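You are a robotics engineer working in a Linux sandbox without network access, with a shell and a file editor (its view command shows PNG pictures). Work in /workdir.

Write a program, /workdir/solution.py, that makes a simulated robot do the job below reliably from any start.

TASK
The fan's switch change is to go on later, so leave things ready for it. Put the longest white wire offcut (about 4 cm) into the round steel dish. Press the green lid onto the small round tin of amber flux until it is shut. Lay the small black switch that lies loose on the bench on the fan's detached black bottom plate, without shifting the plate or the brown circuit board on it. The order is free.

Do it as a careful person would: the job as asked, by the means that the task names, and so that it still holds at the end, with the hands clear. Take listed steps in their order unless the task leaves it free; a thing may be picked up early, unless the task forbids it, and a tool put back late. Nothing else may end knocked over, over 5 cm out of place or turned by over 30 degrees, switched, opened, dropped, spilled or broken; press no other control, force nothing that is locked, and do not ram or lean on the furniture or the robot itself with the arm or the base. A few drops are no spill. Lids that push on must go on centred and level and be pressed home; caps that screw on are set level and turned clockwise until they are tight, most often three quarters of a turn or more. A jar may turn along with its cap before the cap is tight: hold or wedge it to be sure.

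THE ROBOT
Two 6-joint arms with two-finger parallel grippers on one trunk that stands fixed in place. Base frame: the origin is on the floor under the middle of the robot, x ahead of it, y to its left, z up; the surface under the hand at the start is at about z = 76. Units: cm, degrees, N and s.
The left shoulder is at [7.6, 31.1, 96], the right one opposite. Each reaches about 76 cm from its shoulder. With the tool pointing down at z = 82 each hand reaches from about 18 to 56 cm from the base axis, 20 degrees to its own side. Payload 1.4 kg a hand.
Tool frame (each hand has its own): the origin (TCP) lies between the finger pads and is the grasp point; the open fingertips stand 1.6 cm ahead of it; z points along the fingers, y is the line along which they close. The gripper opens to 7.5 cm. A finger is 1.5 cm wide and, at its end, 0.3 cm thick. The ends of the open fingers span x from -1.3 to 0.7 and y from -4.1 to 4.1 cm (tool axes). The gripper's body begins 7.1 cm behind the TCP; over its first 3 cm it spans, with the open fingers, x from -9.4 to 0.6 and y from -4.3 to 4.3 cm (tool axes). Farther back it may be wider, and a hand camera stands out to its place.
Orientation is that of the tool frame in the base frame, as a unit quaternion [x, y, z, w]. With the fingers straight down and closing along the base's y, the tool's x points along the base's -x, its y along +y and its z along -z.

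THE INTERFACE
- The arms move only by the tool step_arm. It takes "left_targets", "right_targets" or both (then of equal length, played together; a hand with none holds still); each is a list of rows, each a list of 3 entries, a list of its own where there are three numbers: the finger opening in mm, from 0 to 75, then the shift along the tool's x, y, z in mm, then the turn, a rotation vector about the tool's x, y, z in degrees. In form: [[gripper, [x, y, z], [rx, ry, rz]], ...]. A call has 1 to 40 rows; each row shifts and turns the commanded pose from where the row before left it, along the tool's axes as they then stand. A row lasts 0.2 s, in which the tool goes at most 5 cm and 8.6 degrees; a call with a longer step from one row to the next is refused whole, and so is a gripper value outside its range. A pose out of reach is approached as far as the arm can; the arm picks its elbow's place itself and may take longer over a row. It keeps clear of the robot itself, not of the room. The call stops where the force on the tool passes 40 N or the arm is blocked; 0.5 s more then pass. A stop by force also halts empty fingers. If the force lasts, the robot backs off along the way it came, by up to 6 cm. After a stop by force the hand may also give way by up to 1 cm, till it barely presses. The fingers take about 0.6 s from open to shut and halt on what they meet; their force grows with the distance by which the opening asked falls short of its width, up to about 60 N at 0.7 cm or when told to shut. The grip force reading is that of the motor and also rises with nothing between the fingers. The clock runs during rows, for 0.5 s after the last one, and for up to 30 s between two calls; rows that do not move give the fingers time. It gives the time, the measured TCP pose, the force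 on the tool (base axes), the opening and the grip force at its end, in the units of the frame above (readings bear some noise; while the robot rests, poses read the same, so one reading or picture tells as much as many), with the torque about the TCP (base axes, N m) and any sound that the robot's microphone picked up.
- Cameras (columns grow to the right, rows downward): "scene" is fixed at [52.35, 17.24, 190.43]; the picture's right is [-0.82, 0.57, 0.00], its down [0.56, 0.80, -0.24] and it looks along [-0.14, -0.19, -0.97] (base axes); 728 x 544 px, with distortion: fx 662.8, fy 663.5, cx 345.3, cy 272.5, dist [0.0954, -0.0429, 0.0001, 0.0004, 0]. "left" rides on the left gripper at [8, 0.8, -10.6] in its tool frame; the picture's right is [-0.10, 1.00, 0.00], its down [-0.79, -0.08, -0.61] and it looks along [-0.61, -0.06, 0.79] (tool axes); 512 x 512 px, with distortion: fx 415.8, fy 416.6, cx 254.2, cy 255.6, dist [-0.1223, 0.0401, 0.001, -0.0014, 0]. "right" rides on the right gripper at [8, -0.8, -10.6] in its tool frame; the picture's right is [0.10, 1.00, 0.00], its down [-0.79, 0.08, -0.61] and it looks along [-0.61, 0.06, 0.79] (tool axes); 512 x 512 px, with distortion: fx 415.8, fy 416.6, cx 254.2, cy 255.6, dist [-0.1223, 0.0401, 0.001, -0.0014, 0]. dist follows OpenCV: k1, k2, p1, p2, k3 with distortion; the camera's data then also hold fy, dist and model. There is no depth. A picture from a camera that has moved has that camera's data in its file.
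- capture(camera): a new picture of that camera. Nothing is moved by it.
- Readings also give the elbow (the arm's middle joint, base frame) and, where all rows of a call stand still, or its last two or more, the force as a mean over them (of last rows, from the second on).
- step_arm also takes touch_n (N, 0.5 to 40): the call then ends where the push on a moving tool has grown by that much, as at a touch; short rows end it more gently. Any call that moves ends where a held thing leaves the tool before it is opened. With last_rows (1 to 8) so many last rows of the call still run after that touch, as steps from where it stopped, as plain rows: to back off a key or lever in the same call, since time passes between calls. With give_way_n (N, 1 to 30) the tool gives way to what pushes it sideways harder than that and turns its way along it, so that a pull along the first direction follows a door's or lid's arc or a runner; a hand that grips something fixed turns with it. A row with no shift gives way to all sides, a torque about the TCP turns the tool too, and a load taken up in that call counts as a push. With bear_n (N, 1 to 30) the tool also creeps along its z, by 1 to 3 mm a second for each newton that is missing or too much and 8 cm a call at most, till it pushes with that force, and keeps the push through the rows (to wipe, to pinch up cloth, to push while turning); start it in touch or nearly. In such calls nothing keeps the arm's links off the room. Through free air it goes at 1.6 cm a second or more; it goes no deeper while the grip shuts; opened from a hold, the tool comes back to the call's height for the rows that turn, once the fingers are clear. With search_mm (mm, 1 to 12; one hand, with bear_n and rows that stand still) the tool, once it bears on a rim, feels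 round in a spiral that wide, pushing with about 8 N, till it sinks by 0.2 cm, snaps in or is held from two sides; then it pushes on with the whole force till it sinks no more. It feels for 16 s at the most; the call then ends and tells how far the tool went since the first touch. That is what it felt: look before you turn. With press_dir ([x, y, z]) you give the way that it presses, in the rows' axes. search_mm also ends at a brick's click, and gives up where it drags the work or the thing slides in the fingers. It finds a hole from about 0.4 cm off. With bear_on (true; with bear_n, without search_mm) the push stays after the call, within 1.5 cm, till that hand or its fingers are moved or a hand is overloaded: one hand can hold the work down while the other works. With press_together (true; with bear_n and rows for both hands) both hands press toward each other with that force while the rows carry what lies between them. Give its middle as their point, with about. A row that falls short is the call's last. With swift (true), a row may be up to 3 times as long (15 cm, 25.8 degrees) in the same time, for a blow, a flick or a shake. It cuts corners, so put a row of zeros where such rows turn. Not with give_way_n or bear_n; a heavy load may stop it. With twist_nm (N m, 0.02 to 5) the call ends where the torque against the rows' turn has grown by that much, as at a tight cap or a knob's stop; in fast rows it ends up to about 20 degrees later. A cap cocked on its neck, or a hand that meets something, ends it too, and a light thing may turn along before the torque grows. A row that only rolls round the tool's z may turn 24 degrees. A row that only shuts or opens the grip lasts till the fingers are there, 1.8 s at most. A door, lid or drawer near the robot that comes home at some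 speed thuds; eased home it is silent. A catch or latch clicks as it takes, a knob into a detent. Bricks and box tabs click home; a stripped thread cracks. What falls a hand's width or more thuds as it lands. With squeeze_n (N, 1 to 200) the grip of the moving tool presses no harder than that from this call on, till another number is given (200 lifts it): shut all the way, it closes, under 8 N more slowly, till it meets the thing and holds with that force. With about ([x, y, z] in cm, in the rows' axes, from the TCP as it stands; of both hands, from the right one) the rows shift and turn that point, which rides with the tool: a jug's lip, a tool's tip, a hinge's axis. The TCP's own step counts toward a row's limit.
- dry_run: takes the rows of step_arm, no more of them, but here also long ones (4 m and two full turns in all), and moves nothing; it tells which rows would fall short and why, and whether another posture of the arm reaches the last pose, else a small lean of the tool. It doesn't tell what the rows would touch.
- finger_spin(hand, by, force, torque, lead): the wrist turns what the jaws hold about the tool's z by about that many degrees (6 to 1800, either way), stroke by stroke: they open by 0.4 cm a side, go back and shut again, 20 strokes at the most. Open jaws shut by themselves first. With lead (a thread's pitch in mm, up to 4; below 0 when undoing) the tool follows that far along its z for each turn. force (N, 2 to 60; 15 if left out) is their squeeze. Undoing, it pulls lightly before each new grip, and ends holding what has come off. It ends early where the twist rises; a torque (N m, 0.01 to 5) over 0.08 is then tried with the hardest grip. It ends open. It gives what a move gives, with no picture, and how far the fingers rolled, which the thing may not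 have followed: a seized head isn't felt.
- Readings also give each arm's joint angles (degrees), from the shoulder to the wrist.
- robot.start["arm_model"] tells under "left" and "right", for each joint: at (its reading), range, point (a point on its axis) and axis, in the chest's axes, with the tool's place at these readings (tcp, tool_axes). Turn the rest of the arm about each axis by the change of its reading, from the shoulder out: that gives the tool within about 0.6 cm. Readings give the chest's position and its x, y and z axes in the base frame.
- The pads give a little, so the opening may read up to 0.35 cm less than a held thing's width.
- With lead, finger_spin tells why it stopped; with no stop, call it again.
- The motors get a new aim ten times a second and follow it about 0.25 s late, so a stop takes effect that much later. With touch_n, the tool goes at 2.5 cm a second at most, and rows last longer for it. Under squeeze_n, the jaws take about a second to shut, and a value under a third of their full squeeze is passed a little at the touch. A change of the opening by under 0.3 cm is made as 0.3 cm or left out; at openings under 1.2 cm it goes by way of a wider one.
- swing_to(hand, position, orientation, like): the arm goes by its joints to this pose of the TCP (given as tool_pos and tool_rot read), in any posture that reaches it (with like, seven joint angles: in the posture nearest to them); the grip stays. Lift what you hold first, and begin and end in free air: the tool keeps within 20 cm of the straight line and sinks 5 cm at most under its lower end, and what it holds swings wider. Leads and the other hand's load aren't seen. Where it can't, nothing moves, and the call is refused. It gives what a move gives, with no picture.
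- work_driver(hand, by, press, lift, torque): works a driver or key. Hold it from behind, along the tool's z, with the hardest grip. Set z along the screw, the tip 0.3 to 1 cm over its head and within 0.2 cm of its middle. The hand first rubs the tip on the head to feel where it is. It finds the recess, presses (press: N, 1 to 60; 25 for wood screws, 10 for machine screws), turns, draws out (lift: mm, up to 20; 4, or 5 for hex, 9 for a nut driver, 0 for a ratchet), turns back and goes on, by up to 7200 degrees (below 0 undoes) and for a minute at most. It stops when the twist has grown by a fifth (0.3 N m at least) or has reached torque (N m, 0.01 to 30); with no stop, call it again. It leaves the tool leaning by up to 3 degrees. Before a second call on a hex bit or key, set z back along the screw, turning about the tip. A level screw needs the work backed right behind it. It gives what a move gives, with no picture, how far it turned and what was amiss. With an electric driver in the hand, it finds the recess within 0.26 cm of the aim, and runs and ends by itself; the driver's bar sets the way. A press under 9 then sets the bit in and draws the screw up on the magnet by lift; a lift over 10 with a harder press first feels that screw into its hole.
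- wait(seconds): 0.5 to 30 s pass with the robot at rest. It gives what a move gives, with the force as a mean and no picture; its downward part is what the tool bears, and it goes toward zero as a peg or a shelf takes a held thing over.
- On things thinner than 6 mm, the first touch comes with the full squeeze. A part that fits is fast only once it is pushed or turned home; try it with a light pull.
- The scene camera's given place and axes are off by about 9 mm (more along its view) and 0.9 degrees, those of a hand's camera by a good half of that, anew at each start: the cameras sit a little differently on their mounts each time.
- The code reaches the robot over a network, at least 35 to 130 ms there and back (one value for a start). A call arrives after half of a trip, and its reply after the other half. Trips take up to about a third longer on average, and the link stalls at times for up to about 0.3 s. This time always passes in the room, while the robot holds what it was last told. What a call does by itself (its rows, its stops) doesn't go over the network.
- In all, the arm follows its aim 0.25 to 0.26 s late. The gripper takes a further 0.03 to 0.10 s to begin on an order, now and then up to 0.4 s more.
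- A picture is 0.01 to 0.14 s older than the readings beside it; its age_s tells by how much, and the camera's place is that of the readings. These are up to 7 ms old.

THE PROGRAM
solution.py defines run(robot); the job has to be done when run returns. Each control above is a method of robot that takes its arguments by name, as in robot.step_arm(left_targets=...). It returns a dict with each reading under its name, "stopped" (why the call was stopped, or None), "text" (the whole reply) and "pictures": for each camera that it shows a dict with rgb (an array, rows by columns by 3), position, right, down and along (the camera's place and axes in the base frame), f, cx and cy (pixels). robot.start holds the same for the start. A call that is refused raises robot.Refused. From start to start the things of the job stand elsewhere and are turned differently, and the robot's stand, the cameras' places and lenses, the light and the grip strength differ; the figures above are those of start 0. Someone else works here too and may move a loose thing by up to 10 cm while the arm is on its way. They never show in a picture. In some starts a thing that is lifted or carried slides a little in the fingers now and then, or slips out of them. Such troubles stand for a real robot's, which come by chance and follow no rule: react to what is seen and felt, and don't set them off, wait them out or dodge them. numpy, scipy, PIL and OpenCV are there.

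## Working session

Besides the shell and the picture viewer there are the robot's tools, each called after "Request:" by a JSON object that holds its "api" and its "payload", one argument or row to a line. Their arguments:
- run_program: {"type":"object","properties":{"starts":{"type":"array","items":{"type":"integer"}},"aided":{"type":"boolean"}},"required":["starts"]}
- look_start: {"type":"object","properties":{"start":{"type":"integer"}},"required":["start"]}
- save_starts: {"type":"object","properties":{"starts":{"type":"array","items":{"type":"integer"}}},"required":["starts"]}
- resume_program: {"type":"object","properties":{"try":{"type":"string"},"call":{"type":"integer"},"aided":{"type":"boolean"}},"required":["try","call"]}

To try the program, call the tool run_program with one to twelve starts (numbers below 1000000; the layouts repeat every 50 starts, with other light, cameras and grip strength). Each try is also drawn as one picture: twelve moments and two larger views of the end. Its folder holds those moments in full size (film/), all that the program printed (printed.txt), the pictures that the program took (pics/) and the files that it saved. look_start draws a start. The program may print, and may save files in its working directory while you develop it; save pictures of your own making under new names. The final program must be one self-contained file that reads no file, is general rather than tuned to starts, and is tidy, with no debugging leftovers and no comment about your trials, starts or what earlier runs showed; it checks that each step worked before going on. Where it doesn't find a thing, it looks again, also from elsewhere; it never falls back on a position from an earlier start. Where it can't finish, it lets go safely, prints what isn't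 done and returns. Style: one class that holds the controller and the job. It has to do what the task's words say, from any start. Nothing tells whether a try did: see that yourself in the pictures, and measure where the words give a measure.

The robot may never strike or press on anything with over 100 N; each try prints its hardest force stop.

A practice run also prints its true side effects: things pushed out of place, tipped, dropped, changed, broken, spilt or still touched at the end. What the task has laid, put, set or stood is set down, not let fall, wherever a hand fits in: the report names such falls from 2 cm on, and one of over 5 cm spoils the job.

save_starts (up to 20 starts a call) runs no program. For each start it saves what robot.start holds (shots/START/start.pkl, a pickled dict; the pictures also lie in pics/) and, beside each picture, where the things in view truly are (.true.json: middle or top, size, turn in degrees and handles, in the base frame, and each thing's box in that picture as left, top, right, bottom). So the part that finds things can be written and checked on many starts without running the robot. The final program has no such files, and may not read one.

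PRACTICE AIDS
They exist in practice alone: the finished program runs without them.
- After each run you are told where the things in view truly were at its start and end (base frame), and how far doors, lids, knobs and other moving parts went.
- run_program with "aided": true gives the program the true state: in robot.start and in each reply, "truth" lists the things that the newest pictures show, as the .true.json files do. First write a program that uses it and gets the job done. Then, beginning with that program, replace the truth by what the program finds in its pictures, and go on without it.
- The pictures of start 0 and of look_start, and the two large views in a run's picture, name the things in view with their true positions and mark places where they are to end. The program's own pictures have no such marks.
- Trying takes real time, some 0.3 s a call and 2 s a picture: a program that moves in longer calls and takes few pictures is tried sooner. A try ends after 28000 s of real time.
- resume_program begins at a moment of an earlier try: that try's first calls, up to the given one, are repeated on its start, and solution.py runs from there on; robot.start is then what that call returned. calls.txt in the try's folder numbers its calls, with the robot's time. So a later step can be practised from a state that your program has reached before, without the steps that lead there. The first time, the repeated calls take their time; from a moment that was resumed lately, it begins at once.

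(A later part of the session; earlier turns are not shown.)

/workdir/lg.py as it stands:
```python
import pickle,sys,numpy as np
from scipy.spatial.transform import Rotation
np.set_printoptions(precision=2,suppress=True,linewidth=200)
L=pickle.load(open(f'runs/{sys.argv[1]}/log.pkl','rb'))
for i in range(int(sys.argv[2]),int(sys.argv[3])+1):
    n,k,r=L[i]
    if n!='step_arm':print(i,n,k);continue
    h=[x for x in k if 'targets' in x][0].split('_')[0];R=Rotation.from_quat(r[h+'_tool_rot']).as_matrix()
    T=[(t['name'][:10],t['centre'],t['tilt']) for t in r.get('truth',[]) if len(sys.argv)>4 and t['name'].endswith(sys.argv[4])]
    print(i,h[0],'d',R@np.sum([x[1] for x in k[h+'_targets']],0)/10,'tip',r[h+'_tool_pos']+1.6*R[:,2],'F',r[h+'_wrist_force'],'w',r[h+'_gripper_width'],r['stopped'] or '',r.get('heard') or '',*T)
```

Request:
{"api": "run_program", "payload": {
  "starts": [0,1,3,4,5,6,7,8],
  "aided": true
}}

```text
start 0: the program ran to its end; ended at 190 s after 179 calls; force stops 0; side effects: none; picture: runs/009_start0/film.png
truly, at the start (base frame, cm): white wire offcut middle [39.1, 17.7, 76.2], turned -112.0 degrees; screw dish middle [55.0, 22.0, 78.1], turned -90.0 degrees; flux tin lid middle [33.8, -19.1, 76.4], turned 85.0 degrees; flux tin middle [24.2, 2.9, 76.9], turned 129.0 degrees; new power switch middle [43.8, -2.9, 76.7], turned 127.0 degrees; fan bottom plate middle [60.4, -11.4, 78.7], turned -68.0 degrees; new power switch button middle [42.8, -1.6, 76.4], slid to -0.0 (shut 0.0, open 0.3); torch charging plug middle [28.8, -35.1, 79.7], turned -90.0 degrees; torch slider middle [23.1, -35.5, 79.2], slid to 0.0 (shut 0.0, open 0.7); red meter lead middle [50.3, 40.4, 76.3]; yellow torch middle [24.9, -35.5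, 77.5], turned -90.0 degrees; black meter lead middle [52.5, 58.3, 76.3]; voltmeter dial middle [58.6, 50.0, 79.3], turned to 0.0 degrees (shut 0.0, open 90.0); worn power switch button middle [58.1, -22.8, 80.7], slid to -0.0 (shut 0.0, open 0.3); soldering iron switch middle [24.9, -43.5, 80.0], turned to -12.0 degrees (shut -12.0, open 12.0); worn power switch middle [58.9, -21.4, 80.5], turned -118.0 degrees
truly, at the end (base frame, cm): white wire offcut middle [54.2, 22.5, 77.6], turned 168.0 degrees; screw dish middle [55.0, 22.0, 78.1], turned -90.0 degrees; flux tin lid middle [24.2, 2.9, 77.6], turned 127.0 degrees; new power switch middle [56.4, -7.5, 80.6], turned 29.0 degrees; fan bottom plate middle [60.4, -11.4, 78.7], turned -68.0 degrees; soldering iron plug middle [25.3, -50.8, 81.0], turned -90.0 degrees; soldering iron switch middle [24.9, -43.5, 80.0], turned to -12.0 degrees (shut -12.0, open 12.0); power strip plug middle [34.3, -50.8, 81.0], turned -90.0 degrees; power strip switch middle [34.1, -43.5, 80.0], turned to 12.0 degrees (shut -12.0, open 12.0); torch charging plug middle [28.8, -35.1, 79.7], turned -90.0 degrees; torch slider middle [23.1, -35.5, 79.2], slid to 0.0 (shut 0.0, open 0.7); yellow torch middle [24.9, -35.5, 77.5], turned -90.0 degrees; power strip cord middle [44.5, -43.5, 79.0]; red meter lead middle [50.3, 40.4, 76.3]; soldering iron cord middle [36.4, -54.6, 66.2]; charger lead middle [51.5, -36.1, 77.8]
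truly, parts that move: new power switch button slides from 0 (shut) to 3 (open) mm: -0 at the start, -0 to -0 on the way, -0 at the end; torch slider slides from 0 (shut) to 7 (open) mm: 0 at the start, 0 to 0 on the way, 0 at the end; voltmeter dial turns from 0 (shut) to 90 (open) degrees: 0 at the start, 0 to 0 on the way, 0 at the end; worn power switch button slides from 0 (shut) to 3 (open) mm: -0 at the start, -0 to -0 on the way, -0 at the end; soldering iron switch turns from -12 (shut) to 12 (open) degrees: -12 at the start, -12 to -12 on the way, -12 at the end; power strip switch turns from -12 (shut) to 12 (open) degrees: 12 at the start, 12 to 12 on the way, 12 at the end; night lamp slider slides from 0 (shut) to 5 (open) mm: 0 at the start, 0 to 0 on the way, 0 at the end
Done.
["10:the wire isn't where it was"] t 189.8 calls 180 real 184

start 1: the program ran to its end; ended at 250 s after 257 calls; force stops 0; side effects: none; picture: runs/009_start1/film.png
truly, at the start (base frame, cm): white wire offcut middle [42.9, 23.7, 76.2], turned 22.0 degrees; screw dish middle [55.0, 22.0, 78.1], turned -90.0 degrees; flux tin lid middle [41.9, 6.0, 76.4], turned 96.0 degrees; flux tin middle [27.7, -2.1, 76.9], turned 16.0 degrees; new power switch middle [34.6, -23.9, 76.7], turned 133.0 degrees; fan bottom plate middle [60.4, -11.4, 78.7], turned -68.0 degrees; new power switch button middle [33.5, -22.8, 76.4], slid to -0.0 (shut 0.0, open 0.3); worn power switch button middle [58.1, -22.8, 80.7], slid to -0.0 (shut 0.0, open 0.3); worn power switch middle [58.9, -21.4, 80.5], turned -118.0 degrees; power strip switch middle [34.0, -43.5, 80.0], turned to 12.0 degrees (shut -12.0, open 12.0); soldering iron switch middle [24.9, -43.5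, 80.0], turned to -12.0 degrees (shut -12.0, open 12.0); red battery connector middle [61.1, -12.2, 80.7], turned -68.0 degrees; red battery wire middle [62.3, -11.0, 81.5]; black battery wire middle [61.1, -8.9, 79.6]; fan control board middle [61.9, -17.9, 80.7], turned -118.0 degrees; charger lead middle [51.5, -36.1, 77.8]
truly, at the end (base frame, cm): white wire offcut middle [54.1, 22.3, 77.6], turned -11.0 degrees; screw dish middle [55.0, 22.0, 78.1], turned -90.0 degrees; flux tin lid middle [27.7, -2.0, 77.6], turned 71.0 degrees; flux tin middle [27.7, -2.0, 76.9], turned 16.0 degrees; new power switch middle [56.5, -8.2, 80.7], turned -160.0 degrees; fan bottom plate middle [60.4, -11.4, 78.7], turned -68.0 degrees; soldering iron plug middle [25.3, -50.8, 81.0], turned -90.0 degrees; soldering iron switch middle [24.9, -43.5, 80.0], turned to -12.0 degrees (shut -12.0, open 12.0); power strip plug middle [34.3, -50.8, 81.0], turned -90.0 degrees; power strip switch middle [34.0, -43.5, 80.0], turned to 12.0 degrees (shut -12.0, open 12.0); torch charging plug middle [28.8, -35.1, 79.7], turned -90.0 degrees; torch slider middle [23.1, -35.5, 79.2], slid to 0.0 (shut 0.0, open 0.7); yellow torch middle [24.9, -35.5, 77.5], turned -90.0 degrees; power strip cord middle [44.5, -43.5, 79.0]; red meter lead middle [50.3, 40.4, 76.3]; soldering iron cord middle [36.4, -54.6, 66.2]
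truly, parts that move: new power switch button slides from 0 (shut) to 3 (open) mm: -0 at the start, -0 to 0.1 on the way, -0 at the end; worn power switch button slides from 0 (shut) to 3 (open) mm: -0 at the start, -0 to -0 on the way, -0 at the end; power strip switch turns from -12 (shut) to 12 (open) degrees: 12 at the start, 12 to 12 on the way, 12 at the end; soldering iron switch turns from -12 (shut) to 12 (open) degrees: -12 at the start, -12 to -12 on the way, -12 at the end; torch slider slides from 0 (shut) to 7 (open) mm: 0 at the start, 0 to 0 on the way, 0 at the end; night lamp slider slides from 0 (shut) to 5 (open) mm: 0 at the start, 0 to 0 on the way, 0 at the end
Done.
[] t 250.2 calls 258 real 230

start 3: the program ran to its end; ended at 380 s after 351 calls; force stops 0; side effects: none; picture: runs/009_start3/film.png
truly, at the start (base frame, cm): white wire offcut middle [43.1, 5.4, 76.2], turned 165.0 degrees; screw dish middle [55.0, 27.0, 78.1], turned -90.0 degrees; flux tin lid middle [26.4, -7.2, 76.4], turned -38.0 degrees; flux tin middle [32.0, 21.2, 76.9], turned -120.0 degrees; new power switch middle [37.1, -9.4, 76.7], turned 15.0 degrees; fan bottom plate middle [60.4, -6.4, 78.7], turned -68.0 degrees; new power switch button middle [38.7, -9.0, 76.4], slid to -0.0 (shut 0.0, open 0.3); torch charging plug middle [28.8, -30.1, 79.7], turned -90.0 degrees; torch slider middle [23.1, -30.5, 79.2], slid to 0.0 (shut 0.0, open 0.7); yellow torch middle [24.9, -30.5, 77.5], turned -90.0 degrees; teal cross screwdriver middle [64.3, 21.2, 77.4], turned 38.0 degrees; soldering iron switch middle [24.9, -38.5, 80.0], turned to -12.0 degrees (shut -12.0, open 12.0); red meter lead middle [50.3, 45.4, 76.3]; power strip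 switch middle [34.1, -38.5, 80.0], turned to 12.0 degrees (shut -12.0, open 12.0); worn power switch button middle [58.1, -17.8, 80.7], slid to -0.0 (shut 0.0, open 0.3); worn power switch middle [58.9, -16.4, 80.5], turned -118.0 degrees
truly, at the end (base frame, cm): white wire offcut middle [54.1, 27.3, 77.6], turned 176.0 degrees; screw dish middle [55.0, 27.0, 78.1], turned -90.0 degrees; flux tin lid middle [31.9, 21.2, 77.7], turned 39.0 degrees; flux tin middle [31.9, 21.2, 76.9], turned -119.0 degrees; new power switch middle [56.3, -1.7, 80.7], turned 29.0 degrees; fan bottom plate middle [60.4, -6.4, 78.7], turned -68.0 degrees; torch slider middle [23.1, -30.5, 79.2], slid to 0.0 (shut 0.0, open 0.7); yellow torch middle [24.9, -30.5, 77.5], turned -90.0 degrees; torch charging plug middle [28.8, -30.1, 79.7], turned -90.0 degrees; soldering iron switch middle [24.9, -38.5, 80.0], turned to -12.0 degrees (shut -12.0, open 12.0); soldering iron plug middle [25.3, -45.8, 81.0], turned -90.0 degrees; power strip switch middle [34.1, -38.5, 80.0], turned to 12.0 degrees (shut -12.0, open 12.0); red meter lead middle [50.3, 45.4, 76.3]; power strip plug middle [34.3, -45.8, 81.0], turned -90.0 degrees; black meter lead middle [52.5, 63.3, 76.3]; power strip cord middle [44.5, -38.5, 79.0]
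truly, parts that move: new power switch button slides from 0 (shut) to 3 (open) mm: -0 at the start, -0 to -0 on the way, -0 at the end; torch slider slides from 0 (shut) to 7 (open) mm: 0 at the start, 0 to 0 on the way, 0 at the end; soldering iron switch turns from -12 (shut) to 12 (open) degrees: -12 at the start, -12 to -12 on the way, -12 at the end; power strip switch turns from -12 (shut) to 12 (open) degrees: 12 at the start, 12 to 12 on the way, 12 at the end; worn power switch button slides from 0 (shut) to 3 (open) mm: -0 at the start, -0 to -0 on the way, -0 at the end; fan speed slider slides from 0 (shut) to 5 (open) mm: 0 at the start, 0 to 0 on the way, 0 at the end; night lamp slider slides from 0 (shut) to 5 (open) mm: 0 at the start, 0 to 0 on the way, 0 at the end; voltmeter dial turns from 0 (shut) to 90 (open) degrees: 0 at the start, 0 to 0 on the way, 0 at the end
Not done: the flux tin is not shut (the lid isn't where it was)
["106:the lid isn't where it was", "168:the lid isn't where it was", '174:the right hand has no safe way to the lid', 'relay', "240:the tin isn't where it was", "246:the tin isn't where it was", "252:the tin isn't where it was", "255:the tin wasn't found", "272:the lid isn't where it was", "290:the lid isn't where it was", "343:the lid isn't where it was", "349:the lid isn't where it was"] t 380.1 calls 352 real 363

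start 4: the program ran to its end; ended at 484 s after 428 calls; force stops 0; side effects: none; picture: runs/009_start4/film.png
truly, at the start (base frame, cm): white wire offcut middle [36.5, 5.1, 76.2], turned 66.0 degrees; screw dish middle [55.0, 22.0, 78.1], turned -90.0 degrees; flux tin lid middle [37.3, -1.2, 76.4], turned -94.0 degrees; flux tin middle [37.5, 12.8, 76.9], turned 112.0 degrees; new power switch middle [30.4, -4.3, 76.7], turned -113.0 degrees; fan bottom plate middle [60.4, -11.4, 78.7], turned -68.0 degrees; new power switch button middle [29.8, -5.8, 76.4], slid to -0.0 (shut 0.0, open 0.3); torch charging plug middle [28.8, -35.1, 79.7], turned -90.0 degrees; yellow torch middle [24.9, -35.5, 77.5], turned -90.0 degrees; worn power switch button middle [58.1, -22.8, 80.7], slid to -0.0 (shut 0.0, open 0.3); worn power switch middle [58.9, -21.4, 80.5], turned -118.0 degrees; red battery connector middle [61.1, -12.2, 80.7], turned -68.0 degrees; fan speed slider middle [60.5, -21.9, 81.2], slid to 0.0 (shut 0.0, open 0.5); red battery wire middle [62.3, -11.0, 81.5]; black battery wire middle [61.1, -8.9, 79.6]; fan control board middle [61.9, -17.9, 80.7], turned -118.0 degrees
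truly, at the end (base frame, cm): white wire offcut middle [54.0, 22.6, 77.6], turned 166.0 degrees; screw dish middle [55.0, 22.0, 78.1], turned -90.0 degrees; flux tin lid middle [37.5, 12.8, 77.6], turned -75.0 degrees; flux tin middle [37.5, 12.8, 76.9], turned 112.0 degrees; new power switch middle [23.4, -4.6, 76.7], turned 64.0 degrees; fan bottom plate middle [60.4, -11.4, 78.7], turned -68.0 degrees; soldering iron plug middle [25.3, -50.8, 81.0], turned -90.0 degrees; soldering iron switch middle [24.9, -43.5, 80.0], turned to -12.0 degrees (shut -12.0, open 12.0); power strip plug middle [34.3, -50.8, 81.0], turned -90.0 degrees; power strip switch middle [34.0, -43.5, 80.0], turned to 12.0 degrees (shut -12.0, open 12.0); torch charging plug middle [28.8, -35.1, 79.7], turned -90.0 degrees; torch slider middle [23.1, -35.5, 79.2], slid to 0.0 (shut 0.0, open 0.7); yellow torch middle [24.9, -35.5, 77.5], turned -90.0 degrees; power strip cord middle [44.5, -43.5, 79.0]; red meter lead middle [50.3, 40.4, 76.3]; charger lead middle [51.5, -36.1, 77.8]
truly, parts that move: new power switch button slides from 0 (shut) to 3 (open) mm: -0 at the start, -0 to 2.6 on the way, -0 at the end; worn power switch button slides from 0 (shut) to 3 (open) mm: -0 at the start, -0 to -0 on the way, -0 at the end; fan speed slider slides from 0 (shut) to 5 (open) mm: 0 at the start, 0 to 0 on the way, 0 at the end; soldering iron switch turns from -12 (shut) to 12 (open) degrees: -12 at the start, -12 to -12 on the way, -12 at the end; power strip switch turns from -12 (shut) to 12 (open) degrees: 12 at the start, 12 to 12 on the way, 12 at the end; torch slider slides from 0 (shut) to 7 (open) mm: 0 at the start, 0 to 0 on the way, 0 at the end; night lamp slider slides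 from 0 (shut) to 5 (open) mm: 0 at the start, 0 to 0 on the way, 0 at the end; voltmeter dial turns from 0 (shut) to 90 (open) degrees: 0 at the start, 0 to 0 on the way, 0 at the end
Not done: the switch is not on the bottom plate (the switch isn't where it was)
['87:the hand met something on its way down', "113:the switch isn't where it was", '169:the hand met something on its way down', '227:the hand met something on its way down', '285:the hand met something on its way down', "329:the switch isn't where it was", "355:the switch isn't where it was"] t 483.8 calls 429 real 461

start 5: the program ran to its end; ended at 491 s after 491 calls; force stops 0; side effects: none; picture: runs/009_start5/film.png
truly, at the start (base frame, cm): white wire offcut middle [49.7, 21.5, 76.2], turned 131.0 degrees; screw dish middle [60.0, 27.0, 78.1], turned -90.0 degrees; flux tin lid middle [35.1, -14.2, 76.4], turned 58.0 degrees; flux tin middle [32.1, 24.2, 76.9], turned -53.0 degrees; new power switch middle [48.0, -18.7, 76.7], turned 152.0 degrees; fan bottom plate middle [65.4, -6.4, 78.7], turned -68.0 degrees; torch charging plug middle [33.8, -30.1, 79.7], turned -90.0 degrees; yellow torch middle [29.9, -30.5, 77.5], turned -90.0 degrees; new power switch button middle [46.6, -18.0, 76.4], slid to -0.0 (shut 0.0, open 0.3); teal cross screwdriver middle [69.3, 21.2, 77.4], turned 38.0 degrees; red meter lead middle [55.3, 45.4, 76.3]; solder wire middle [69.8, 17.5, 76.7]; worn power switch button middle [63.1, -17.8, 80.7], slid to -0.0 (shut 0.0, open 0.3); worn power switch middle [63.9, -16.4, 80.5], turned -118.0 degrees; power strip cord middle [49.5, -38.5, 79.0]; charger lead middle [56.5, -31.1, 77.8]
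truly, at the end (base frame, cm): white wire offcut middle [59.1, 27.4, 77.6], turned 174.0 degrees; screw dish middle [60.0, 27.0, 78.1], turned -90.0 degrees; flux tin lid middle [32.1, 24.2, 77.6], turned 101.0 degrees; flux tin middle [32.1, 24.2, 76.9], turned -53.0 degrees; new power switch middle [47.3, -18.8, 76.7], turned -176.0 degrees; fan bottom plate middle [65.4, -6.4, 78.7], turned -68.0 degrees; soldering iron plug middle [30.3, -45.8, 81.0], turned -90.0 degrees; soldering iron switch middle [29.9, -38.5, 80.0], turned to -12.0 degrees (shut -12.0, open 12.0); power strip plug middle [39.3, -45.8, 81.0], turned -90.0 degrees; power strip switch middle [39.1, -38.5, 80.0], turned to 12.0 degrees (shut -12.0, open 12.0); torch slider middle [28.1, -30.5, 79.2], slid to 0.0 (shut 0.0, open 0.7); torch charging plug middle [33.8, -30.1, 79.7], turned -90.0 degrees; yellow torch middle [29.9, -30.5, 77.5], turned -90.0 degrees; power strip cord middle [49.5, -38.5, 79.0]; soldering iron cord middle [41.4, -49.6, 66.2]; red meter lead middle [55.3, 45.4, 76.3]
truly, parts that move: new power switch button slides from 0 (shut) to 3 (open) mm: -0 at the start, -0 to 2.9 on the way, -0 at the end; worn power switch button slides from 0 (shut) to 3 (open) mm: -0 at the start, -0 to -0 on the way, -0 at the end; voltmeter dial turns from 0 (shut) to 90 (open) degrees: 0 at the start, 0 to 0 on the way, 0 at the end; fan speed slider slides from 0 (shut) to 5 (open) mm: 0 at the start, 0 to 0 on the way, 0 at the end; night lamp slider slides from 0 (shut) to 5 (open) mm: 0 at the start, 0 to 0 on the way, 0 at the end; torch slider slides from 0 (shut) to 7 (open) mm: 0 at the start, 0 to 0 on the way, 0 at the end; soldering iron switch turns from -12 (shut) to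 12 (open) degrees: -12 at the start, -12 to -12 on the way, -12 at the end; power strip switch turns from -12 (shut) to 12 (open) degrees: 12 at the start, 12 to 12 on the way, 12 at the end
Not done: the switch is not on the bottom plate (the hand met something on its way down)
["10:the wire isn't where it was", '105:the hand met something on its way down', '166:the hand met something on its way down', '228:the hand met something on its way down', '296:the hand met something on its way down', '338:the hand met something on its way down', '391:the hand met something on its way down', '424:the hand met something on its way down'] t 491.5 calls 492 real 464

start 6: the program ran to its end; ended at 183 s after 179 calls; force stops 0; side effects: none; picture: runs/009_start6/film.png
truly, at the start (base frame, cm): white wire offcut middle [44.6, 23.9, 76.2], turned -127.0 degrees; screw dish middle [55.0, 27.0, 78.1], turned -90.0 degrees; flux tin lid middle [23.9, -6.9, 76.4], turned -44.0 degrees; flux tin middle [35.5, 9.3, 76.9], turned 51.0 degrees; new power switch middle [36.6, -6.7, 76.7], turned 120.0 degrees; fan bottom plate middle [60.4, -6.4, 78.7], turned -68.0 degrees; new power switch button middle [35.8, -5.3, 76.4], slid to -0.0 (shut 0.0, open 0.3); torch slider middle [23.1, -30.5, 79.2], slid to 0.0 (shut 0.0, open 0.7); yellow torch middle [24.9, -30.5, 77.5], turned -90.0 degrees; red meter lead middle [50.3, 45.4, 76.3]; power strip switch middle [34.0, -38.5, 80.0], turned to 12.0 degrees (shut -12.0, open 12.0); worn power switch button middle [58.1, -17.8, 80.7], slid to -0.0 (shut 0.0, open 0.3); black meter lead middle [52.5, 63.3, 76.3]; worn power switch middle [58.9, -16.4, 80.5], turned -118.0 degrees; red battery connector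 middle [61.1, -7.2, 80.7], turned -68.0 degrees; voltmeter dial middle [58.6, 55.0, 79.3], turned to 0.0 degrees (shut 0.0, open 90.0)
truly, at the end (base frame, cm): white wire offcut middle [54.1, 27.0, 77.6], turned -6.0 degrees; screw dish middle [55.0, 27.0, 78.1], turned -90.0 degrees; flux tin lid middle [35.5, 9.3, 77.6], turned -14.0 degrees; flux tin middle [35.5, 9.3, 76.9], turned 51.0 degrees; new power switch middle [56.1, -1.6, 80.7], turned 30.0 degrees; fan bottom plate middle [60.4, -6.4, 78.7], turned -68.0 degrees; soldering iron plug middle [25.3, -45.8, 81.0], turned -90.0 degrees; power strip plug middle [34.3, -45.8, 81.0], turned -90.0 degrees; soldering iron switch middle [24.9, -38.5, 80.0], turned to -12.0 degrees (shut -12.0, open 12.0); power strip switch middle [34.0, -38.5, 80.0], turned to 12.0 degrees (shut -12.0, open 12.0); torch charging plug middle [28.8, -30.1, 79.7], turned -90.0 degrees; torch slider middle [23.1, -30.5, 79.2], slid to 0.0 (shut 0.0, open 0.7); yellow torch middle [24.9, -30.5, 77.5], turned -90.0 degrees; power strip cord middle [44.5, -38.5, 79.0]; red meter lead middle [50.3, 45.4, 76.3]; soldering iron cord middle [36.4, -49.6, 66.2]
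truly, parts that move: new power switch button slides from 0 (shut) to 3 (open) mm: -0 at the start, -0 to -0 on the way, -0 at the end; torch slider slides from 0 (shut) to 7 (open) mm: 0 at the start, 0 to 0 on the way, 0 at the end; power strip switch turns from -12 (shut) to 12 (open) degrees: 12 at the start, 12 to 12 on the way, 12 at the end; worn power switch button slides from 0 (shut) to 3 (open) mm: -0 at the start, -0 to -0 on the way, -0 at the end; voltmeter dial turns from 0 (shut) to 90 (open) degrees: 0 at the start, 0 to 0 on the way, 0 at the end; soldering iron switch turns from -12 (shut) to 12 (open) degrees: -12 at the start, -12 to -12 on the way, -12 at the end; night lamp slider slides from 0 (shut) to 5 (open) mm: 0 at the start, 0 to 0 on the way, 0 at the end
Done.
[] t 182.9 calls 180 real 179

start 7: the program ran to its end; ended at 181 s after 183 calls; force stops 0; side effects: none; picture: runs/009_start7/film.png
truly, at the start (base frame, cm): white wire offcut middle [35.5, 17.1, 76.2], turned -73.0 degrees; screw dish middle [55.0, 22.0, 78.1], turned -90.0 degrees; flux tin lid middle [25.5, -12.8, 76.4], turned 66.0 degrees; flux tin middle [22.8, 9.6, 76.9], turned -167.0 degrees; new power switch middle [43.4, -24.7, 76.7], turned -101.0 degrees; fan bottom plate middle [60.4, -11.4, 78.7], turned -68.0 degrees; new power switch button middle [43.1, -26.3, 76.4], slid to -0.0 (shut 0.0, open 0.3); torch slider middle [23.1, -35.5, 79.2], slid to 0.0 (shut 0.0, open 0.7); yellow torch middle [24.9, -35.5, 77.5], turned -90.0 degrees; worn power switch button middle [58.1, -22.8, 80.7], slid to -0.0 (shut 0.0, open 0.3); worn power switch middle [58.9, -21.4, 80.5], turned -118.0 degrees; red battery connector middle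 [61.1, -12.2, 80.7], turned -68.0 degrees; fan speed slider middle [60.5, -21.9, 81.2], slid to 0.0 (shut 0.0, open 0.5); power strip switch middle [34.0, -43.5, 80.0], turned to 12.0 degrees (shut -12.0, open 12.0); red battery wire middle [62.3, -11.0, 81.5]; black battery wire middle [61.1, -8.9, 79.6]
truly, at the end (base frame, cm): white wire offcut middle [54.1, 22.5, 77.6], turned -9.0 degrees; screw dish middle [55.0, 22.0, 78.1], turned -90.0 degrees; flux tin lid middle [22.8, 9.6, 77.6], turned 97.0 degrees; new power switch middle [56.1, -6.3, 80.7], turned -155.0 degrees; fan bottom plate middle [60.4, -11.4, 78.7], turned -68.0 degrees; soldering iron plug middle [25.3, -50.8, 81.0], turned -90.0 degrees; soldering iron switch middle [24.9, -43.5, 80.0], turned to -12.0 degrees (shut -12.0, open 12.0); power strip plug middle [34.3, -50.8, 81.0], turned -90.0 degrees; power strip switch middle [34.0, -43.5, 80.0], turned to 12.0 degrees (shut -12.0, open 12.0); torch charging plug middle [28.8, -35.1, 79.7], turned -90.0 degrees; torch slider middle [23.1, -35.5, 79.2], slid to 0.0 (shut 0.0, open 0.7); yellow torch middle [24.9, -35.5, 77.5], turned -90.0 degrees; power strip cord middle [44.5, -43.5, 79.0]; red meter lead middle [50.3, 40.4, 76.3]; charger lead middle [51.5, -36.1, 77.8]; soldering iron cord middle [36.4, -54.6, 66.2]
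truly, parts that move: new power switch button slides from 0 (shut) to 3 (open) mm: -0 at the start, -0 to 0.4 on the way, -0 at the end; torch slider slides from 0 (shut) to 7 (open) mm: 0 at the start, 0 to 0 on the way, 0 at the end; worn power switch button slides from 0 (shut) to 3 (open) mm: -0 at the start, -0 to -0 on the way, -0 at the end; fan speed slider slides from 0 (shut) to 5 (open) mm: 0 at the start, 0 to 0 on the way, 0 at the end; power strip switch turns from -12 (shut) to 12 (open) degrees: 12 at the start, 12 to 12 on the way, 12 at the end; soldering iron switch turns from -12 (shut) to 12 (open) degrees: -12 at the start, -12 to -12 on the way, -12 at the end; voltmeter dial turns from 0 (shut) to 90 (open) degrees: 0 at the start, 0 to 0 on the way, 0 at the end; night lamp slider slides from 0 (shut) to 5 (open) mm: 0 at the start, 0 to 0 on the way, 0 at the end
Done.
[] t 181.0 calls 184 real 177

start 8: the program ran to its end; ended at 279 s after 269 calls; force stops 0; side effects: none; picture: runs/009_start8/film.png
truly, at the start (base frame, cm): white wire offcut middle [37.9, 16.5, 76.2], turned 38.0 degrees; screw dish middle [55.0, 22.0, 78.1], turned -90.0 degrees; flux tin lid middle [38.1, -20.7, 76.4], turned -6.0 degrees; flux tin middle [31.3, 6.7, 76.9], turned -155.0 degrees; new power switch middle [35.5, -12.5, 76.7], turned 169.0 degrees; fan bottom plate middle [60.4, -11.4, 78.7], turned -68.0 degrees; new power switch button middle [33.9, -12.1, 76.4], slid to -0.0 (shut 0.0, open 0.3); torch charging plug middle [28.8, -35.1, 79.7], turned -90.0 degrees; torch slider middle [23.1, -35.5, 79.2], slid to 0.0 (shut 0.0, open 0.7); yellow torch middle [24.9, -35.5, 77.5], turned -90.0 degrees; worn power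 switch button middle [58.1, -22.8, 80.7], slid to -0.0 (shut 0.0, open 0.3); worn power switch middle [58.9, -21.4, 80.5], turned -118.0 degrees; red battery connector middle [61.1, -12.2, 80.7], turned -68.0 degrees; fan speed slider middle [60.5, -21.9, 81.2], slid to 0.0 (shut 0.0, open 0.5); red battery wire middle [62.3, -11.0, 81.5]; power strip switch middle [34.0, -43.5, 80.0], turned to 12.0 degrees (shut -12.0, open 12.0)
truly, at the end (base frame, cm): white wire offcut middle [54.3, 22.4, 77.6], turned -8.0 degrees; screw dish middle [55.0, 22.0, 78.1], turned -90.0 degrees; flux tin lid middle [31.3, 6.7, 77.6], turned 35.0 degrees; flux tin middle [31.3, 6.7, 76.9], turned -155.0 degrees; new power switch middle [55.7, -6.9, 80.7], turned -155.0 degrees; fan bottom plate middle [60.4, -11.4, 78.7], turned -68.0 degrees; soldering iron plug middle [25.3, -50.8, 81.0], turned -90.0 degrees; soldering iron switch middle [24.9, -43.5, 80.0], turned to -12.0 degrees (shut -12.0, open 12.0); power strip plug middle [34.3, -50.8, 81.0], turned -90.0 degrees; power strip switch middle [34.0, -43.5, 80.0], turned to 12.0 degrees (shut -12.0, open 12.0); torch slider middle [23.1, -35.5, 79.2], slid to 0.0 (shut 0.0, open 0.7); torch charging plug middle [28.8, -35.1, 79.7], turned -90.0 degrees; yellow torch middle [24.9, -35.5, 77.5], turned -90.0 degrees; power strip cord middle [44.5, -43.5, 79.0]; red meter lead middle [50.3, 40.4, 76.3]; soldering iron cord middle [36.4, -54.6, 66.2]
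truly, parts that move: new power switch button slides from 0 (shut) to 3 (open) mm: -0 at the start, -0 to 0.1 on the way, -0 at the end; torch slider slides from 0 (shut) to 7 (open) mm: 0 at the start, 0 to 0 on the way, 0 at the end; worn power switch button slides from 0 (shut) to 3 (open) mm: -0 at the start, -0 to -0 on the way, -0 at the end; fan speed slider slides from 0 (shut) to 5 (open) mm: 0 at the start, 0 to 0 on the way, 0 at the end; power strip switch turns from -12 (shut) to 12 (open) degrees: 12 at the start, 12 to 12 on the way, 12 at the end; soldering iron switch turns from -12 (shut) to 12 (open) degrees: -12 at the start, -12 to -12 on the way, -12 at the end; night lamp slider slides from 0 (shut) to 5 (open) mm: 0 at the start, 0 to 0 on the way, 0 at the end
Done.
['82:the hand met something on its way down', '117:the hand met something on its way down'] t 278.9 calls 270 real 253
```

```bash
cd /workdir && grep -E "choose right|XX|plate|grasp" runs/009_start4/trace.txt | grep -v survey | cut -c1-200 | sed -n 1,14p; python3 lg.py 009_start4 74 87 "new power switch"; echo; grep -E "choose right|XX|plate|grasp" runs/009_start5/trace.txt | grep -v survey | cut -c1-200 | sed -n 3,12p; python3 lg.py 009_start5 94 105 "new power switch"
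```

```text
  32.1 #26 grasp left wire <-110,8,0> -> None tip [35.09  4.32 78.08] lag [-0.11  0.37 -0.57] w 0.35 g 13 F [1.2, -2.2, -2.3]
  59.4 #51 choose right switch [30.85 -4.6  85.  ] .. .. -> <46,0,0> tip [ 24.96 -47.9   98.44] lag [-0.04  0.1   0.04] w 7.49 g 0 F [-0.6, 0.8, -0.2]
  65.6 #54 choose right switch [31.11 -2.94 76.  ] .. .. -> <65,15,0> tip [31.05 -4.35 85.56] lag [0.2  0.25 0.56] w 7.49 g 0 F [0.5, 1.5, 1.3]
  88.0 #76 grasp right switch <65,15,0> -> None tip [30.25 -2.74 78.74] lag [-0.05 -0.32 -0.51] w 0.88 g 21 F [-0.3, -1.3, -2.8]
  88.0 #76 choose right plate [57.99 -4.98 80.  ] .. .. -> <26,28,0> tip [30.25 -2.74 78.74] lag [-0.05 -0.32 -0.51] w 0.88 g 21 F [-0.3, -1.3, -2.8]
  92.1 #79 sight right plate 5.00 -> [61.56 -8.44 75.  ] y21 s0.42 tip [53.7  -6.67 83.77] lag [-0.23  0.26  0.47] w 0.88 g 21 F [-4.5, -2.7, 0.2] TRUE [60.4, -11.4, 78.7] y-68.0 t0
 100.4 #87 XX lower Setback('the hand met something on its way down')
 125.9 #108 choose right switch [30.85 -4.6  85.  ] .. .. -> <46,0,0> tip [ 25.16 -47.83  98.57] lag [0.16 0.17 0.17] w 7.49 g 0 F [0.4, 0.7, -0.6]
 132.1 #111 choose right switch [30.96 -3.14 76.  ] .. .. -> <65,15,0> tip [30.8  -4.47 85.58] lag [-0.05  0.13  0.58] w 7.49 g 0 F [0.5, 0.7, 1.2]
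 135.0 #113 XX sight Setback("the switch isn't where it was")
 141.0 #116 choose right switch [24.55 -2.5  85.  ] .. .. -> <56,0,0> tip [ 24.97 -47.69  98.42] lag [-0.03  0.31  0.02] w 7.46 g 0 F [-3.0, 2.7, -2.6]
 147.3 #119 choose right switch [23.9  -2.07 76.  ] .. .. -> <55,0,0> tip [24.51 -2.26 85.61] lag [-0.04  0.24  0.61] w 7.46 g 0 F [-0.4, -0.2, 2.3]
 183.1 #158 grasp right switch <55,0,0> -> None tip [23.08 -2.87 78.55] lag [-0.21 -0.29 -0.45] w 1.36 g 14 F [0.6, 0.7, -2.4]
 183.1 #158 choose right plate [57.08 -6.23 80.  ] .. .. -> <25,24,0> tip [23.08 -2.87 78.55] lag [-0.21 -0.29 -0.45] w 1.36 g 14 F [0.6, 0.7, -2.4]
74 r d [0. 0. 0.] tip [30.47 -2.44 76.7 ] F [-1.6, -2.3, 2.2] w 2.24   ('new power ', [30.4, -4.3, 76.7], 16)
75 r d [0. 0. 0.] tip [30.49 -2.41 76.7 ] F [-1.5, -2.1, 2.1] w 0.88   ('new power ', [30.4, -4.3, 76.7], 15)
76 r d [0.01 0.05 3.  ] tip [30.25 -2.74 78.74] F [-0.3, -1.3, -2.8] w 0.88   ('new power ', [30.1, -4.6, 78.7], 14)
77 r d [ 19.14 -12.31   5.18] tip [53.69 -6.66 83.78] F [-1.8, -0.7, 0.2] w 0.88   ('new power ', [52.8, -7.6, 83.6], 28)
78 r d [-0. -0.  0.] tip [53.7  -6.67 83.77] F [-4.5, -2.7, 0.2] w 0.88   ('new power ', [52.8, -7.6, 83.6], 28)
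79 capture {'camera': 'right'}
80 r d [ 2.9   1.64 -1.16] tip [56.8  -5.14 82.69] F [-10.2, -5.5, -0.3] w 0.88   ('new power ', [56.0, -6.2, 82.5], 29)
81 r d [ 0.02  0.01 -1.4 ] tip [57.06 -5.03 81.79] F [-0.2, -0.4, 1.8] w 0.88   ('new power ', [56.2, -6.1, 81.6], 29)
82 r d [-0.15 -0.21 -0.25] tip [56.78 -5.15 81.24] F [4.8, 2.9, 2.8] w 0.84   ('new power ', [56.0, -6.2, 81.0], 29)
83 r d [ 0.05 -0.12 -0.25] tip [56.88 -5.13 81.2 ] F [-0.5, -0.7, 3.4] w 0.84   ('new power ', [56.1, -6.2, 81.0], 29)
84 r d [-0.03 -0.14 -0.25] tip [57.   -5.1  81.15] F [5.0, 3.0, 3.8] w 0.84   ('new power ', [56.1, -6.1, 81.0], 28)
85 r d [-0.1  -0.16 -0.26] tip [57.04 -5.08 81.14] F [5.5, 3.7, 3.8] w 0.84   ('new power ', [56.2, -6.1, 80.9], 29)
86 r d [-0.13 -0.17 -0.26] tip [57.11 -5.14 81.13] F [6.3, 3.8, 5.3] w 0.84  click ('new power ', [56.2, -6.1, 80.9], 29)
87 r d [-0.18 -0.12 -0.26] tip [57.14 -5.15 81.15] F [4.8, 3.6, 4.6] w 0.84   ('new power ', [56.3, -6.2, 80.9], 29)

  66.9 #63 choose right switch [ 46.3 -20.2  85. ] .. .. -> <14,10,0> tip [ 24.97 -48.15  98.54] lag [-0.03 -0.15  0.14] w 7.49 g 0 F [-1.7, 0.5, -1.4]
  72.4 #66 choose right switch [ 49.02 -18.24  76.  ] .. .. -> <-20,15,-0> tip [ 46.5  -20.12  85.64] lag [0.2  0.08 0.64] w 7.49 g 0 F [0.4, 0.1, 3.2]
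  95.5 #91 grasp right switch <-20,15,-0> -> None tip [ 48.01 -19.02  77.73] lag [-0.45 -0.32 -0.77] w 0.88 g 20 F [0.9, -0.7, -3.0]
  95.5 #91 choose right plate [63.45 -2.28 80.  ] .. .. -> <26,40,0> tip [ 48.01 -19.02  77.73] lag [-0.45 -0.32 -0.77] w 0.88 g 20 F [0.9, -0.7, -3.0]
 100.3 #95 sight right plate 5.00 -> [66.77 -3.97 76.5 ] y27 s0.56 tip [59.27 -4.51 83.64] lag [-0.13 -0.27  0.34] w 0.88 g 20 F [-3.7, -1.1, 0.3] TRUE [65.4, -6.4, 78.7] y-68.0 t0
 109.6 #105 XX lower Setback('the hand met something on its way down')
 132.3 #127 choose right switch [ 46.15 -20.35  85.  ] .. .. -> <14,10,0> tip [ 25.09 -47.81  98.4 ] lag [0.09 0.19 0.  ] w 7.49 g 0 F [-2.4, 3.3, -2.3]
 137.8 #130 choose right switch [ 48.96 -18.03  76.  ] .. .. -> <-10,15,0> tip [ 46.39 -20.3   85.52] lag [0.24 0.05 0.52] w 7.49 g 0 F [2.8, 1.7, 1.5]
 160.3 #154 grasp right switch <-10,15,0> -> None tip [ 48.11 -18.62  77.88] lag [-0.36 -0.04 -0.87] w 0.84 g 34 F [-3.6, -0.1, -2.8]
 160.3 #154 choose right plate [63.53 -1.91 80.  ] .. .. -> <26,40,0> tip [ 48.11 -18.62  77.88] lag [-0.36 -0.04 -0.87] w 0.84 g 34 F [-3.6, -0.1, -2.8]
94 r d [-0. -0.  0.] tip [59.27 -4.51 83.64] F [-3.7, -1.1, 0.3] w 0.88   ('new power ', [58.4, -5.9, 82.9], 39)
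95 capture {'camera': 'right'}
96 r d [2.32 2.88 0.34] tip [61.86 -1.35 84.32] F [-11.7, -6.5, -0.5] w 0.88   ('new power ', [61.1, -2.8, 83.5], 40)
97 r d [ 0.01  0.01 -1.4 ] tip [61.93 -1.25 83.24] F [-6.4, -4.5, 0.4] w 0.88   ('new power ', [61.1, -2.8, 82.4], 39)
98 r d [-0.13 -0.08 -0.25] tip [61.72 -1.39 82.57] F [8.3, 4.4, 1.0] w 0.88   ('new power ', [60.9, -2.9, 81.7], 39)
99 r d [ 0.02  0.02 -0.25] tip [61.76 -1.37 82.47] F [3.9, 1.7, 1.1] w 0.88   ('new power ', [60.9, -2.8, 81.6], 39)
100 r d [-0.01  0.01 -0.25] tip [61.78 -1.33 82.37] F [-1.9, -1.7, 2.4] w 0.88   ('new power ', [61.0, -2.8, 81.6], 39)
101 r d [-0.03 -0.02 -0.25] tip [61.87 -1.31 82.27] F [6.0, 2.6, 1.5] w 0.88   ('new power ', [61.0, -2.8, 81.4], 40)
102 r d [-0.08 -0.04 -0.25] tip [61.9  -1.29 82.11] F [5.3, 2.9, 1.9] w 0.88   ('new power ', [61.1, -2.8, 81.3], 40)
103 r d [-0.11 -0.05 -0.25] tip [62.   -1.24 82.08] F [6.8, 3.5, 3.3] w 0.88  click ('new power ', [61.2, -2.7, 81.3], 40)
104 r d [-0.17 -0.08 -0.26] tip [62.02 -1.22 82.07] F [7.5, 3.1, 2.5] w 0.88   ('new power ', [61.2, -2.7, 81.2], 41)
105 r d [-0.18 -0.1  -0.26] tip [62.05 -1.24 82.08] F [5.6, 3.1, 3.4] w 0.88   ('new power ', [61.2, -2.7, 81.2], 41)
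```

```bash
cd /workdir && for s in 0 1 3 4 5 6 7 8; do echo "== $s"; grep -E "sight right plate|lower right \[(5[3-9]|6)|seen_at_goal" runs/009_start$s/trace.txt | cut -c1-175 | sed -n 1,5p; done; grep -E "XX" runs/009_start8/trace.txt;  python3 lg.py 009_start8 70 82 "new power switch"
```

```text
== 0
  64.7 #59 seen_at_goal left wire -> True tip [56.57 21.97 82.39] lag [0.06 0.11 0.39] w 1.73 g 0 F [-9.5, 0.4, -0.9]
 107.3 #93 sight right plate 5.00 -> [61.04 -9.31 75.25] y18 s0.41 tip [53.12 -8.41 82.28] lag [-0.46  0.03 -1.02] w 1.35 g 16 F [2.0, 0.6, -0.7] TRUE [60.4, -11.4, 78.7] y-68
 115.8 #102 lower right [56.48 -5.96 79.55] 1.50 -> True tip [56.49 -5.96 80.64] lag [0.16 0.06 1.44] w 1.35 g 16 F [-0.8, -0.7, 4.2]
 119.8 #107 seen_at_goal right switch -> True tip [57.75 -5.59 84.82] lag [ 0.36 -0.05  1.07] w 2.76 g 0 F [-10.2, -5.2, -0.7]
== 1
  47.3 #48 seen_at_goal left wire -> True tip [56.73 21.68 82.32] lag [0.02 0.17 0.32] w 1.74 g 0 F [-8.7, 0.9, 1.2]
  89.1 #83 sight right plate 5.00 -> [ 60.49 -11.51  75.75] y18 s0.63 tip [ 53.05 -10.1   83.87] lag [ 0.14 -0.32  0.57] w 1.33 g 15 F [-5.2, -2.5, -0.1] TRUE [60.4, -11.4, 78
  98.7 #93 lower right [55.93 -8.15 80.05] 1.50 -> True tip [56.24 -7.96 80.42] lag [ 0.4  -0.01  0.97] w 1.33 g 15 F [1.4, 0.3, 1.8]
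 102.9 #98 seen_at_goal right switch -> True tip [57.19 -7.63 85.31] lag [0.34 0.13 1.06] w 2.73 g 0 F [-7.2, -3.8, 0.8]
== 3
  46.6 #48 seen_at_goal left wire -> True tip [56.74 27.09 82.33] lag [0.08 0.08 0.33] w 1.72 g 0 F [-10.4, 0.7, -0.3]
  83.3 #82 sight right plate 5.00 -> [60.99 -4.24 75.75] y21 s0.48 tip [52.22 -4.01 83.6 ] lag [-0.03  0.27  0.3 ] w 1.36 g 13 F [-5.4, -1.9, -0.2] TRUE [60.4, -6.4, 78.7] y-6
  91.9 #91 lower right [56.27 -1.12 80.05] 1.50 -> True tip [56.54 -0.91 80.83] lag [0.28 0.03 1.13] w 1.36 g 14 F [6.1, 2.3, 3.8]
  96.8 #96 seen_at_goal right switch -> True tip [57.42 -0.5  85.19] lag [0.28 0.14 0.94] w 2.77 g 0 F [-11.3, -6.3, -1.8]
== 4
  54.2 #48 seen_at_goal left wire -> True tip [56.35 21.82 82.36] lag [ 0.02 -0.07  0.36] w 1.75 g 0 F [-9.8, 1.8, -0.3]
  92.1 #79 sight right plate 5.00 -> [61.56 -8.44 75.  ] y21 s0.42 tip [53.7  -6.67 83.77] lag [-0.23  0.26  0.47] w 0.88 g 21 F [-4.5, -2.7, 0.2] TRUE [60.4, -11.4, 78.7] y-6
 187.8 #161 sight right plate 5.00 -> [61.75 -8.37 74.75] y21 s0.45 tip [52.91 -7.9  83.73] lag [-0.09  0.22  0.43] w 1.36 g 15 F [-5.7, -2.7, 0.3] TRUE [60.4, -11.4, 78.7] y-
 255.3 #220 sight right plate 5.00 -> [61.8  -8.42 74.75] y21 s0.46 tip [52.71 -7.98 83.72] lag [-0.25  0.19  0.42] w 1.36 g 15 F [-5.6, -2.8, -0.2] TRUE [60.4, -11.4, 78.7] y
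 321.1 #277 sight right plate 5.00 -> [61.88 -8.42 74.75] y21 s0.46 tip [52.41 -8.15 83.7 ] lag [-0.33  0.03  0.4 ] w 1.36 g 15 F [-4.0, -2.1, -0.1] TRUE [60.4, -11.4, 78.7] y
== 5
  61.9 #60 seen_at_goal left wire -> True tip [61.14 27.18 82.45] lag [ 0.02 -0.12  0.45] w 1.71 g 0 F [-13.0, 1.5, -1.1]
 100.3 #95 sight right plate 5.00 -> [66.77 -3.97 76.5 ] y27 s0.56 tip [59.27 -4.51 83.64] lag [-0.13 -0.27  0.34] w 0.88 g 20 F [-3.7, -1.1, 0.3] TRUE [65.4, -6.4, 78.7] y-68
 164.8 #158 sight right plate 5.00 -> [66.76 -3.91 76.5 ] y27 s0.57 tip [59.45 -4.18 83.63] lag [-0.04 -0.29  0.33] w 0.84 g 33 F [-5.8, -3.1, 0.1] TRUE [65.4, -6.4, 78.7] y-6
 226.1 #219 sight right plate 5.00 -> [66.71 -4.02 76.5 ] y27 s0.56 tip [59.4  -4.23 83.81] lag [-0.05 -0.43  0.51] w 0.88 g 26 F [-5.7, -2.7, 0.1] TRUE [65.4, -6.4, 78.7] y-6
 333.7 #330 sight right plate 5.00 -> [66.71 -4.02 76.5 ] y27 s0.56 tip [59.55 -4.2  83.68] lag [ 0.11 -0.4   0.38] w 0.88 g 23 F [-6.0, -3.0, 0.3] TRUE [65.4, -6.4, 78.7] y-6
== 6
  51.4 #50 seen_at_goal left wire -> True tip [55.96 26.85 82.41] lag [-0.04 -0.14  0.41] w 1.73 g 0 F [-7.6, 1.2, 0.7]
  92.8 #84 sight right plate 5.00 -> [61.04 -3.85 75.75] y21 s0.43 tip [53.66 -3.44 83.67] lag [-0.12  0.15  0.37] w 1.34 g 14 F [-4.6, -3.3, -0.5] TRUE [60.4, -6.4, 78.7] y-6
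 102.0 #94 lower right [56.31 -0.73 80.05] 1.50 -> True tip [56.34 -0.7  80.94] lag [0.29 0.12 1.49] w 1.34 g 14 F [3.8, 2.0, 6.1]
 106.8 #99 seen_at_goal right switch -> True tip [57.65 -0.28 85.15] lag [ 0.46 -0.03  0.9 ] w 2.75 g 0 F [-12.6, -7.4, -0.3]
== 7
  47.8 #48 seen_at_goal left wire -> True tip [56.73 21.68 82.32] lag [ 0.05 -0.06  0.32] w 1.75 g 0 F [-4.3, 1.0, 0.2]
  87.5 #83 sight right plate 5.00 -> [60.34 -9.41 75.75] y18 s0.45 tip [53.63 -8.76 83.55] lag [-0.04 -0.13  0.25] w 1.33 g 13 F [-4.9, -2.8, -0.7] TRUE [60.4, -11.4, 78.7] y-
  97.3 #94 lower right [55.78 -6.05 80.05] 1.50 -> True tip [56.13 -5.86 80.65] lag [0.85 0.35 1.45] w 1.33 g 13 F [5.1, 1.7, 3.5]
 101.3 #99 seen_at_goal right switch -> True tip [56.99 -5.78 85.09] lag [ 0.29 -0.14  0.84] w 2.74 g 0 F [-12.6, -6.4, -1.0]
== 8
  50.0 #48 seen_at_goal left wire -> True tip [56.97 21.76 82.45] lag [0.01 0.02 0.45] w 1.71 g 0 F [-9.9, 2.0, -0.4]
 179.7 #169 sight right plate 5.00 -> [ 60.   -10.99  75.  ] y15 s0.49 tip [52.62 -9.76 83.61] lag [ 0.16 -0.11  0.31] w 1.33 g 15 F [-4.7, -1.2, 0.2] TRUE [60.4, -11.4, 78.7]
 190.5 #180 lower right [55.63 -7.4  79.3 ] 1.50 -> True tip [55.92 -7.23 79.86] lag [0.86 0.16 1.41] w 1.29 g 14 F [5.0, 1.6, 4.2]
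 194.7 #185 seen_at_goal right switch -> True tip [56.95 -6.94 84.3 ] lag [0.4  0.06 0.8 ] w 2.69 g 0 F [-12.2, -6.2, -0.2]
  87.4 #82 XX lower Setback('the hand met something on its way down')
 125.4 #117 XX lower Setback('the hand met something on its way down')
70 r d [ 0.    0.   -0.25] tip [ 35.11 -12.97  76.21] F [-0.7, 1.2, 2.6] w 3.15   ('new power ', [35.5, -12.5, 76.7], 16)
71 r d [ 0.    0.   -0.25] tip [ 35.09 -12.96  75.97] F [-0.5, -0.2, 1.9] w 3.15   ('new power ', [35.5, -12.5, 76.7], 16)
72 r d [ 0.    0.   -0.25] tip [ 35.14 -12.97  75.87] F [-1.3, 0.6, 3.0] w 3.15   ('new power ', [35.5, -12.5, 76.7], 16)
73 r d [ 0.    0.   -0.25] tip [ 35.12 -12.93  75.85] F [-1.4, -0.7, 4.4] w 3.15   ('new power ', [35.5, -12.5, 76.7], 16)
74 r d [ 0.    0.   -0.25] tip [ 35.14 -12.95  75.84] F [-0.9, -0.8, 5.7] w 3.15   ('new power ', [35.5, -12.5, 76.7], 16)
75 capture {'camera': 'right'}
76 r d [0.03 0.01 2.5 ] tip [ 34.61 -13.25  76.94] F [-0.1, 0.7, -1.8] w 3.15   ('new power ', [35.5, -12.5, 76.7], 16)
77 r d [0.61 0.13 0.99] tip [ 35.26 -13.04  77.81] F [-1.1, 0.5, -2.7] w 3.15   ('new power ', [35.5, -12.5, 76.7], 16)
78 r d [ 0.22  0.01 -0.25] tip [ 35.54 -12.99  77.95] F [-0.8, -1.0, -0.7] w 3.15   ('new power ', [35.5, -12.5, 76.7], 16)
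79 r d [ 0.02 -0.03 -0.25] tip [ 35.61 -13.05  77.94] F [-1.4, -0.3, 0.4] w 3.15   ('new power ', [35.5, -12.5, 76.7], 16)
80 r d [-0.03  0.01 -0.25] tip [ 35.84 -12.9   77.98] F [-0.7, 0.1, 1.2] w 3.15   ('new power ', [35.5, -12.5, 76.7], 16)
81 r d [-0.19 -0.09 -0.25] tip [ 35.83 -12.95  77.73] F [-0.3, -0.3, 2.1] w 3.15   ('new power ', [35.5, -12.5, 76.7], 16)
82 r d [-0.18 -0.06 -0.25] tip [ 35.53 -13.08  77.48] F [0.9, 0.3, 1.9] w 3.15   ('new power ', [35.5, -12.5, 76.7], 16)
```

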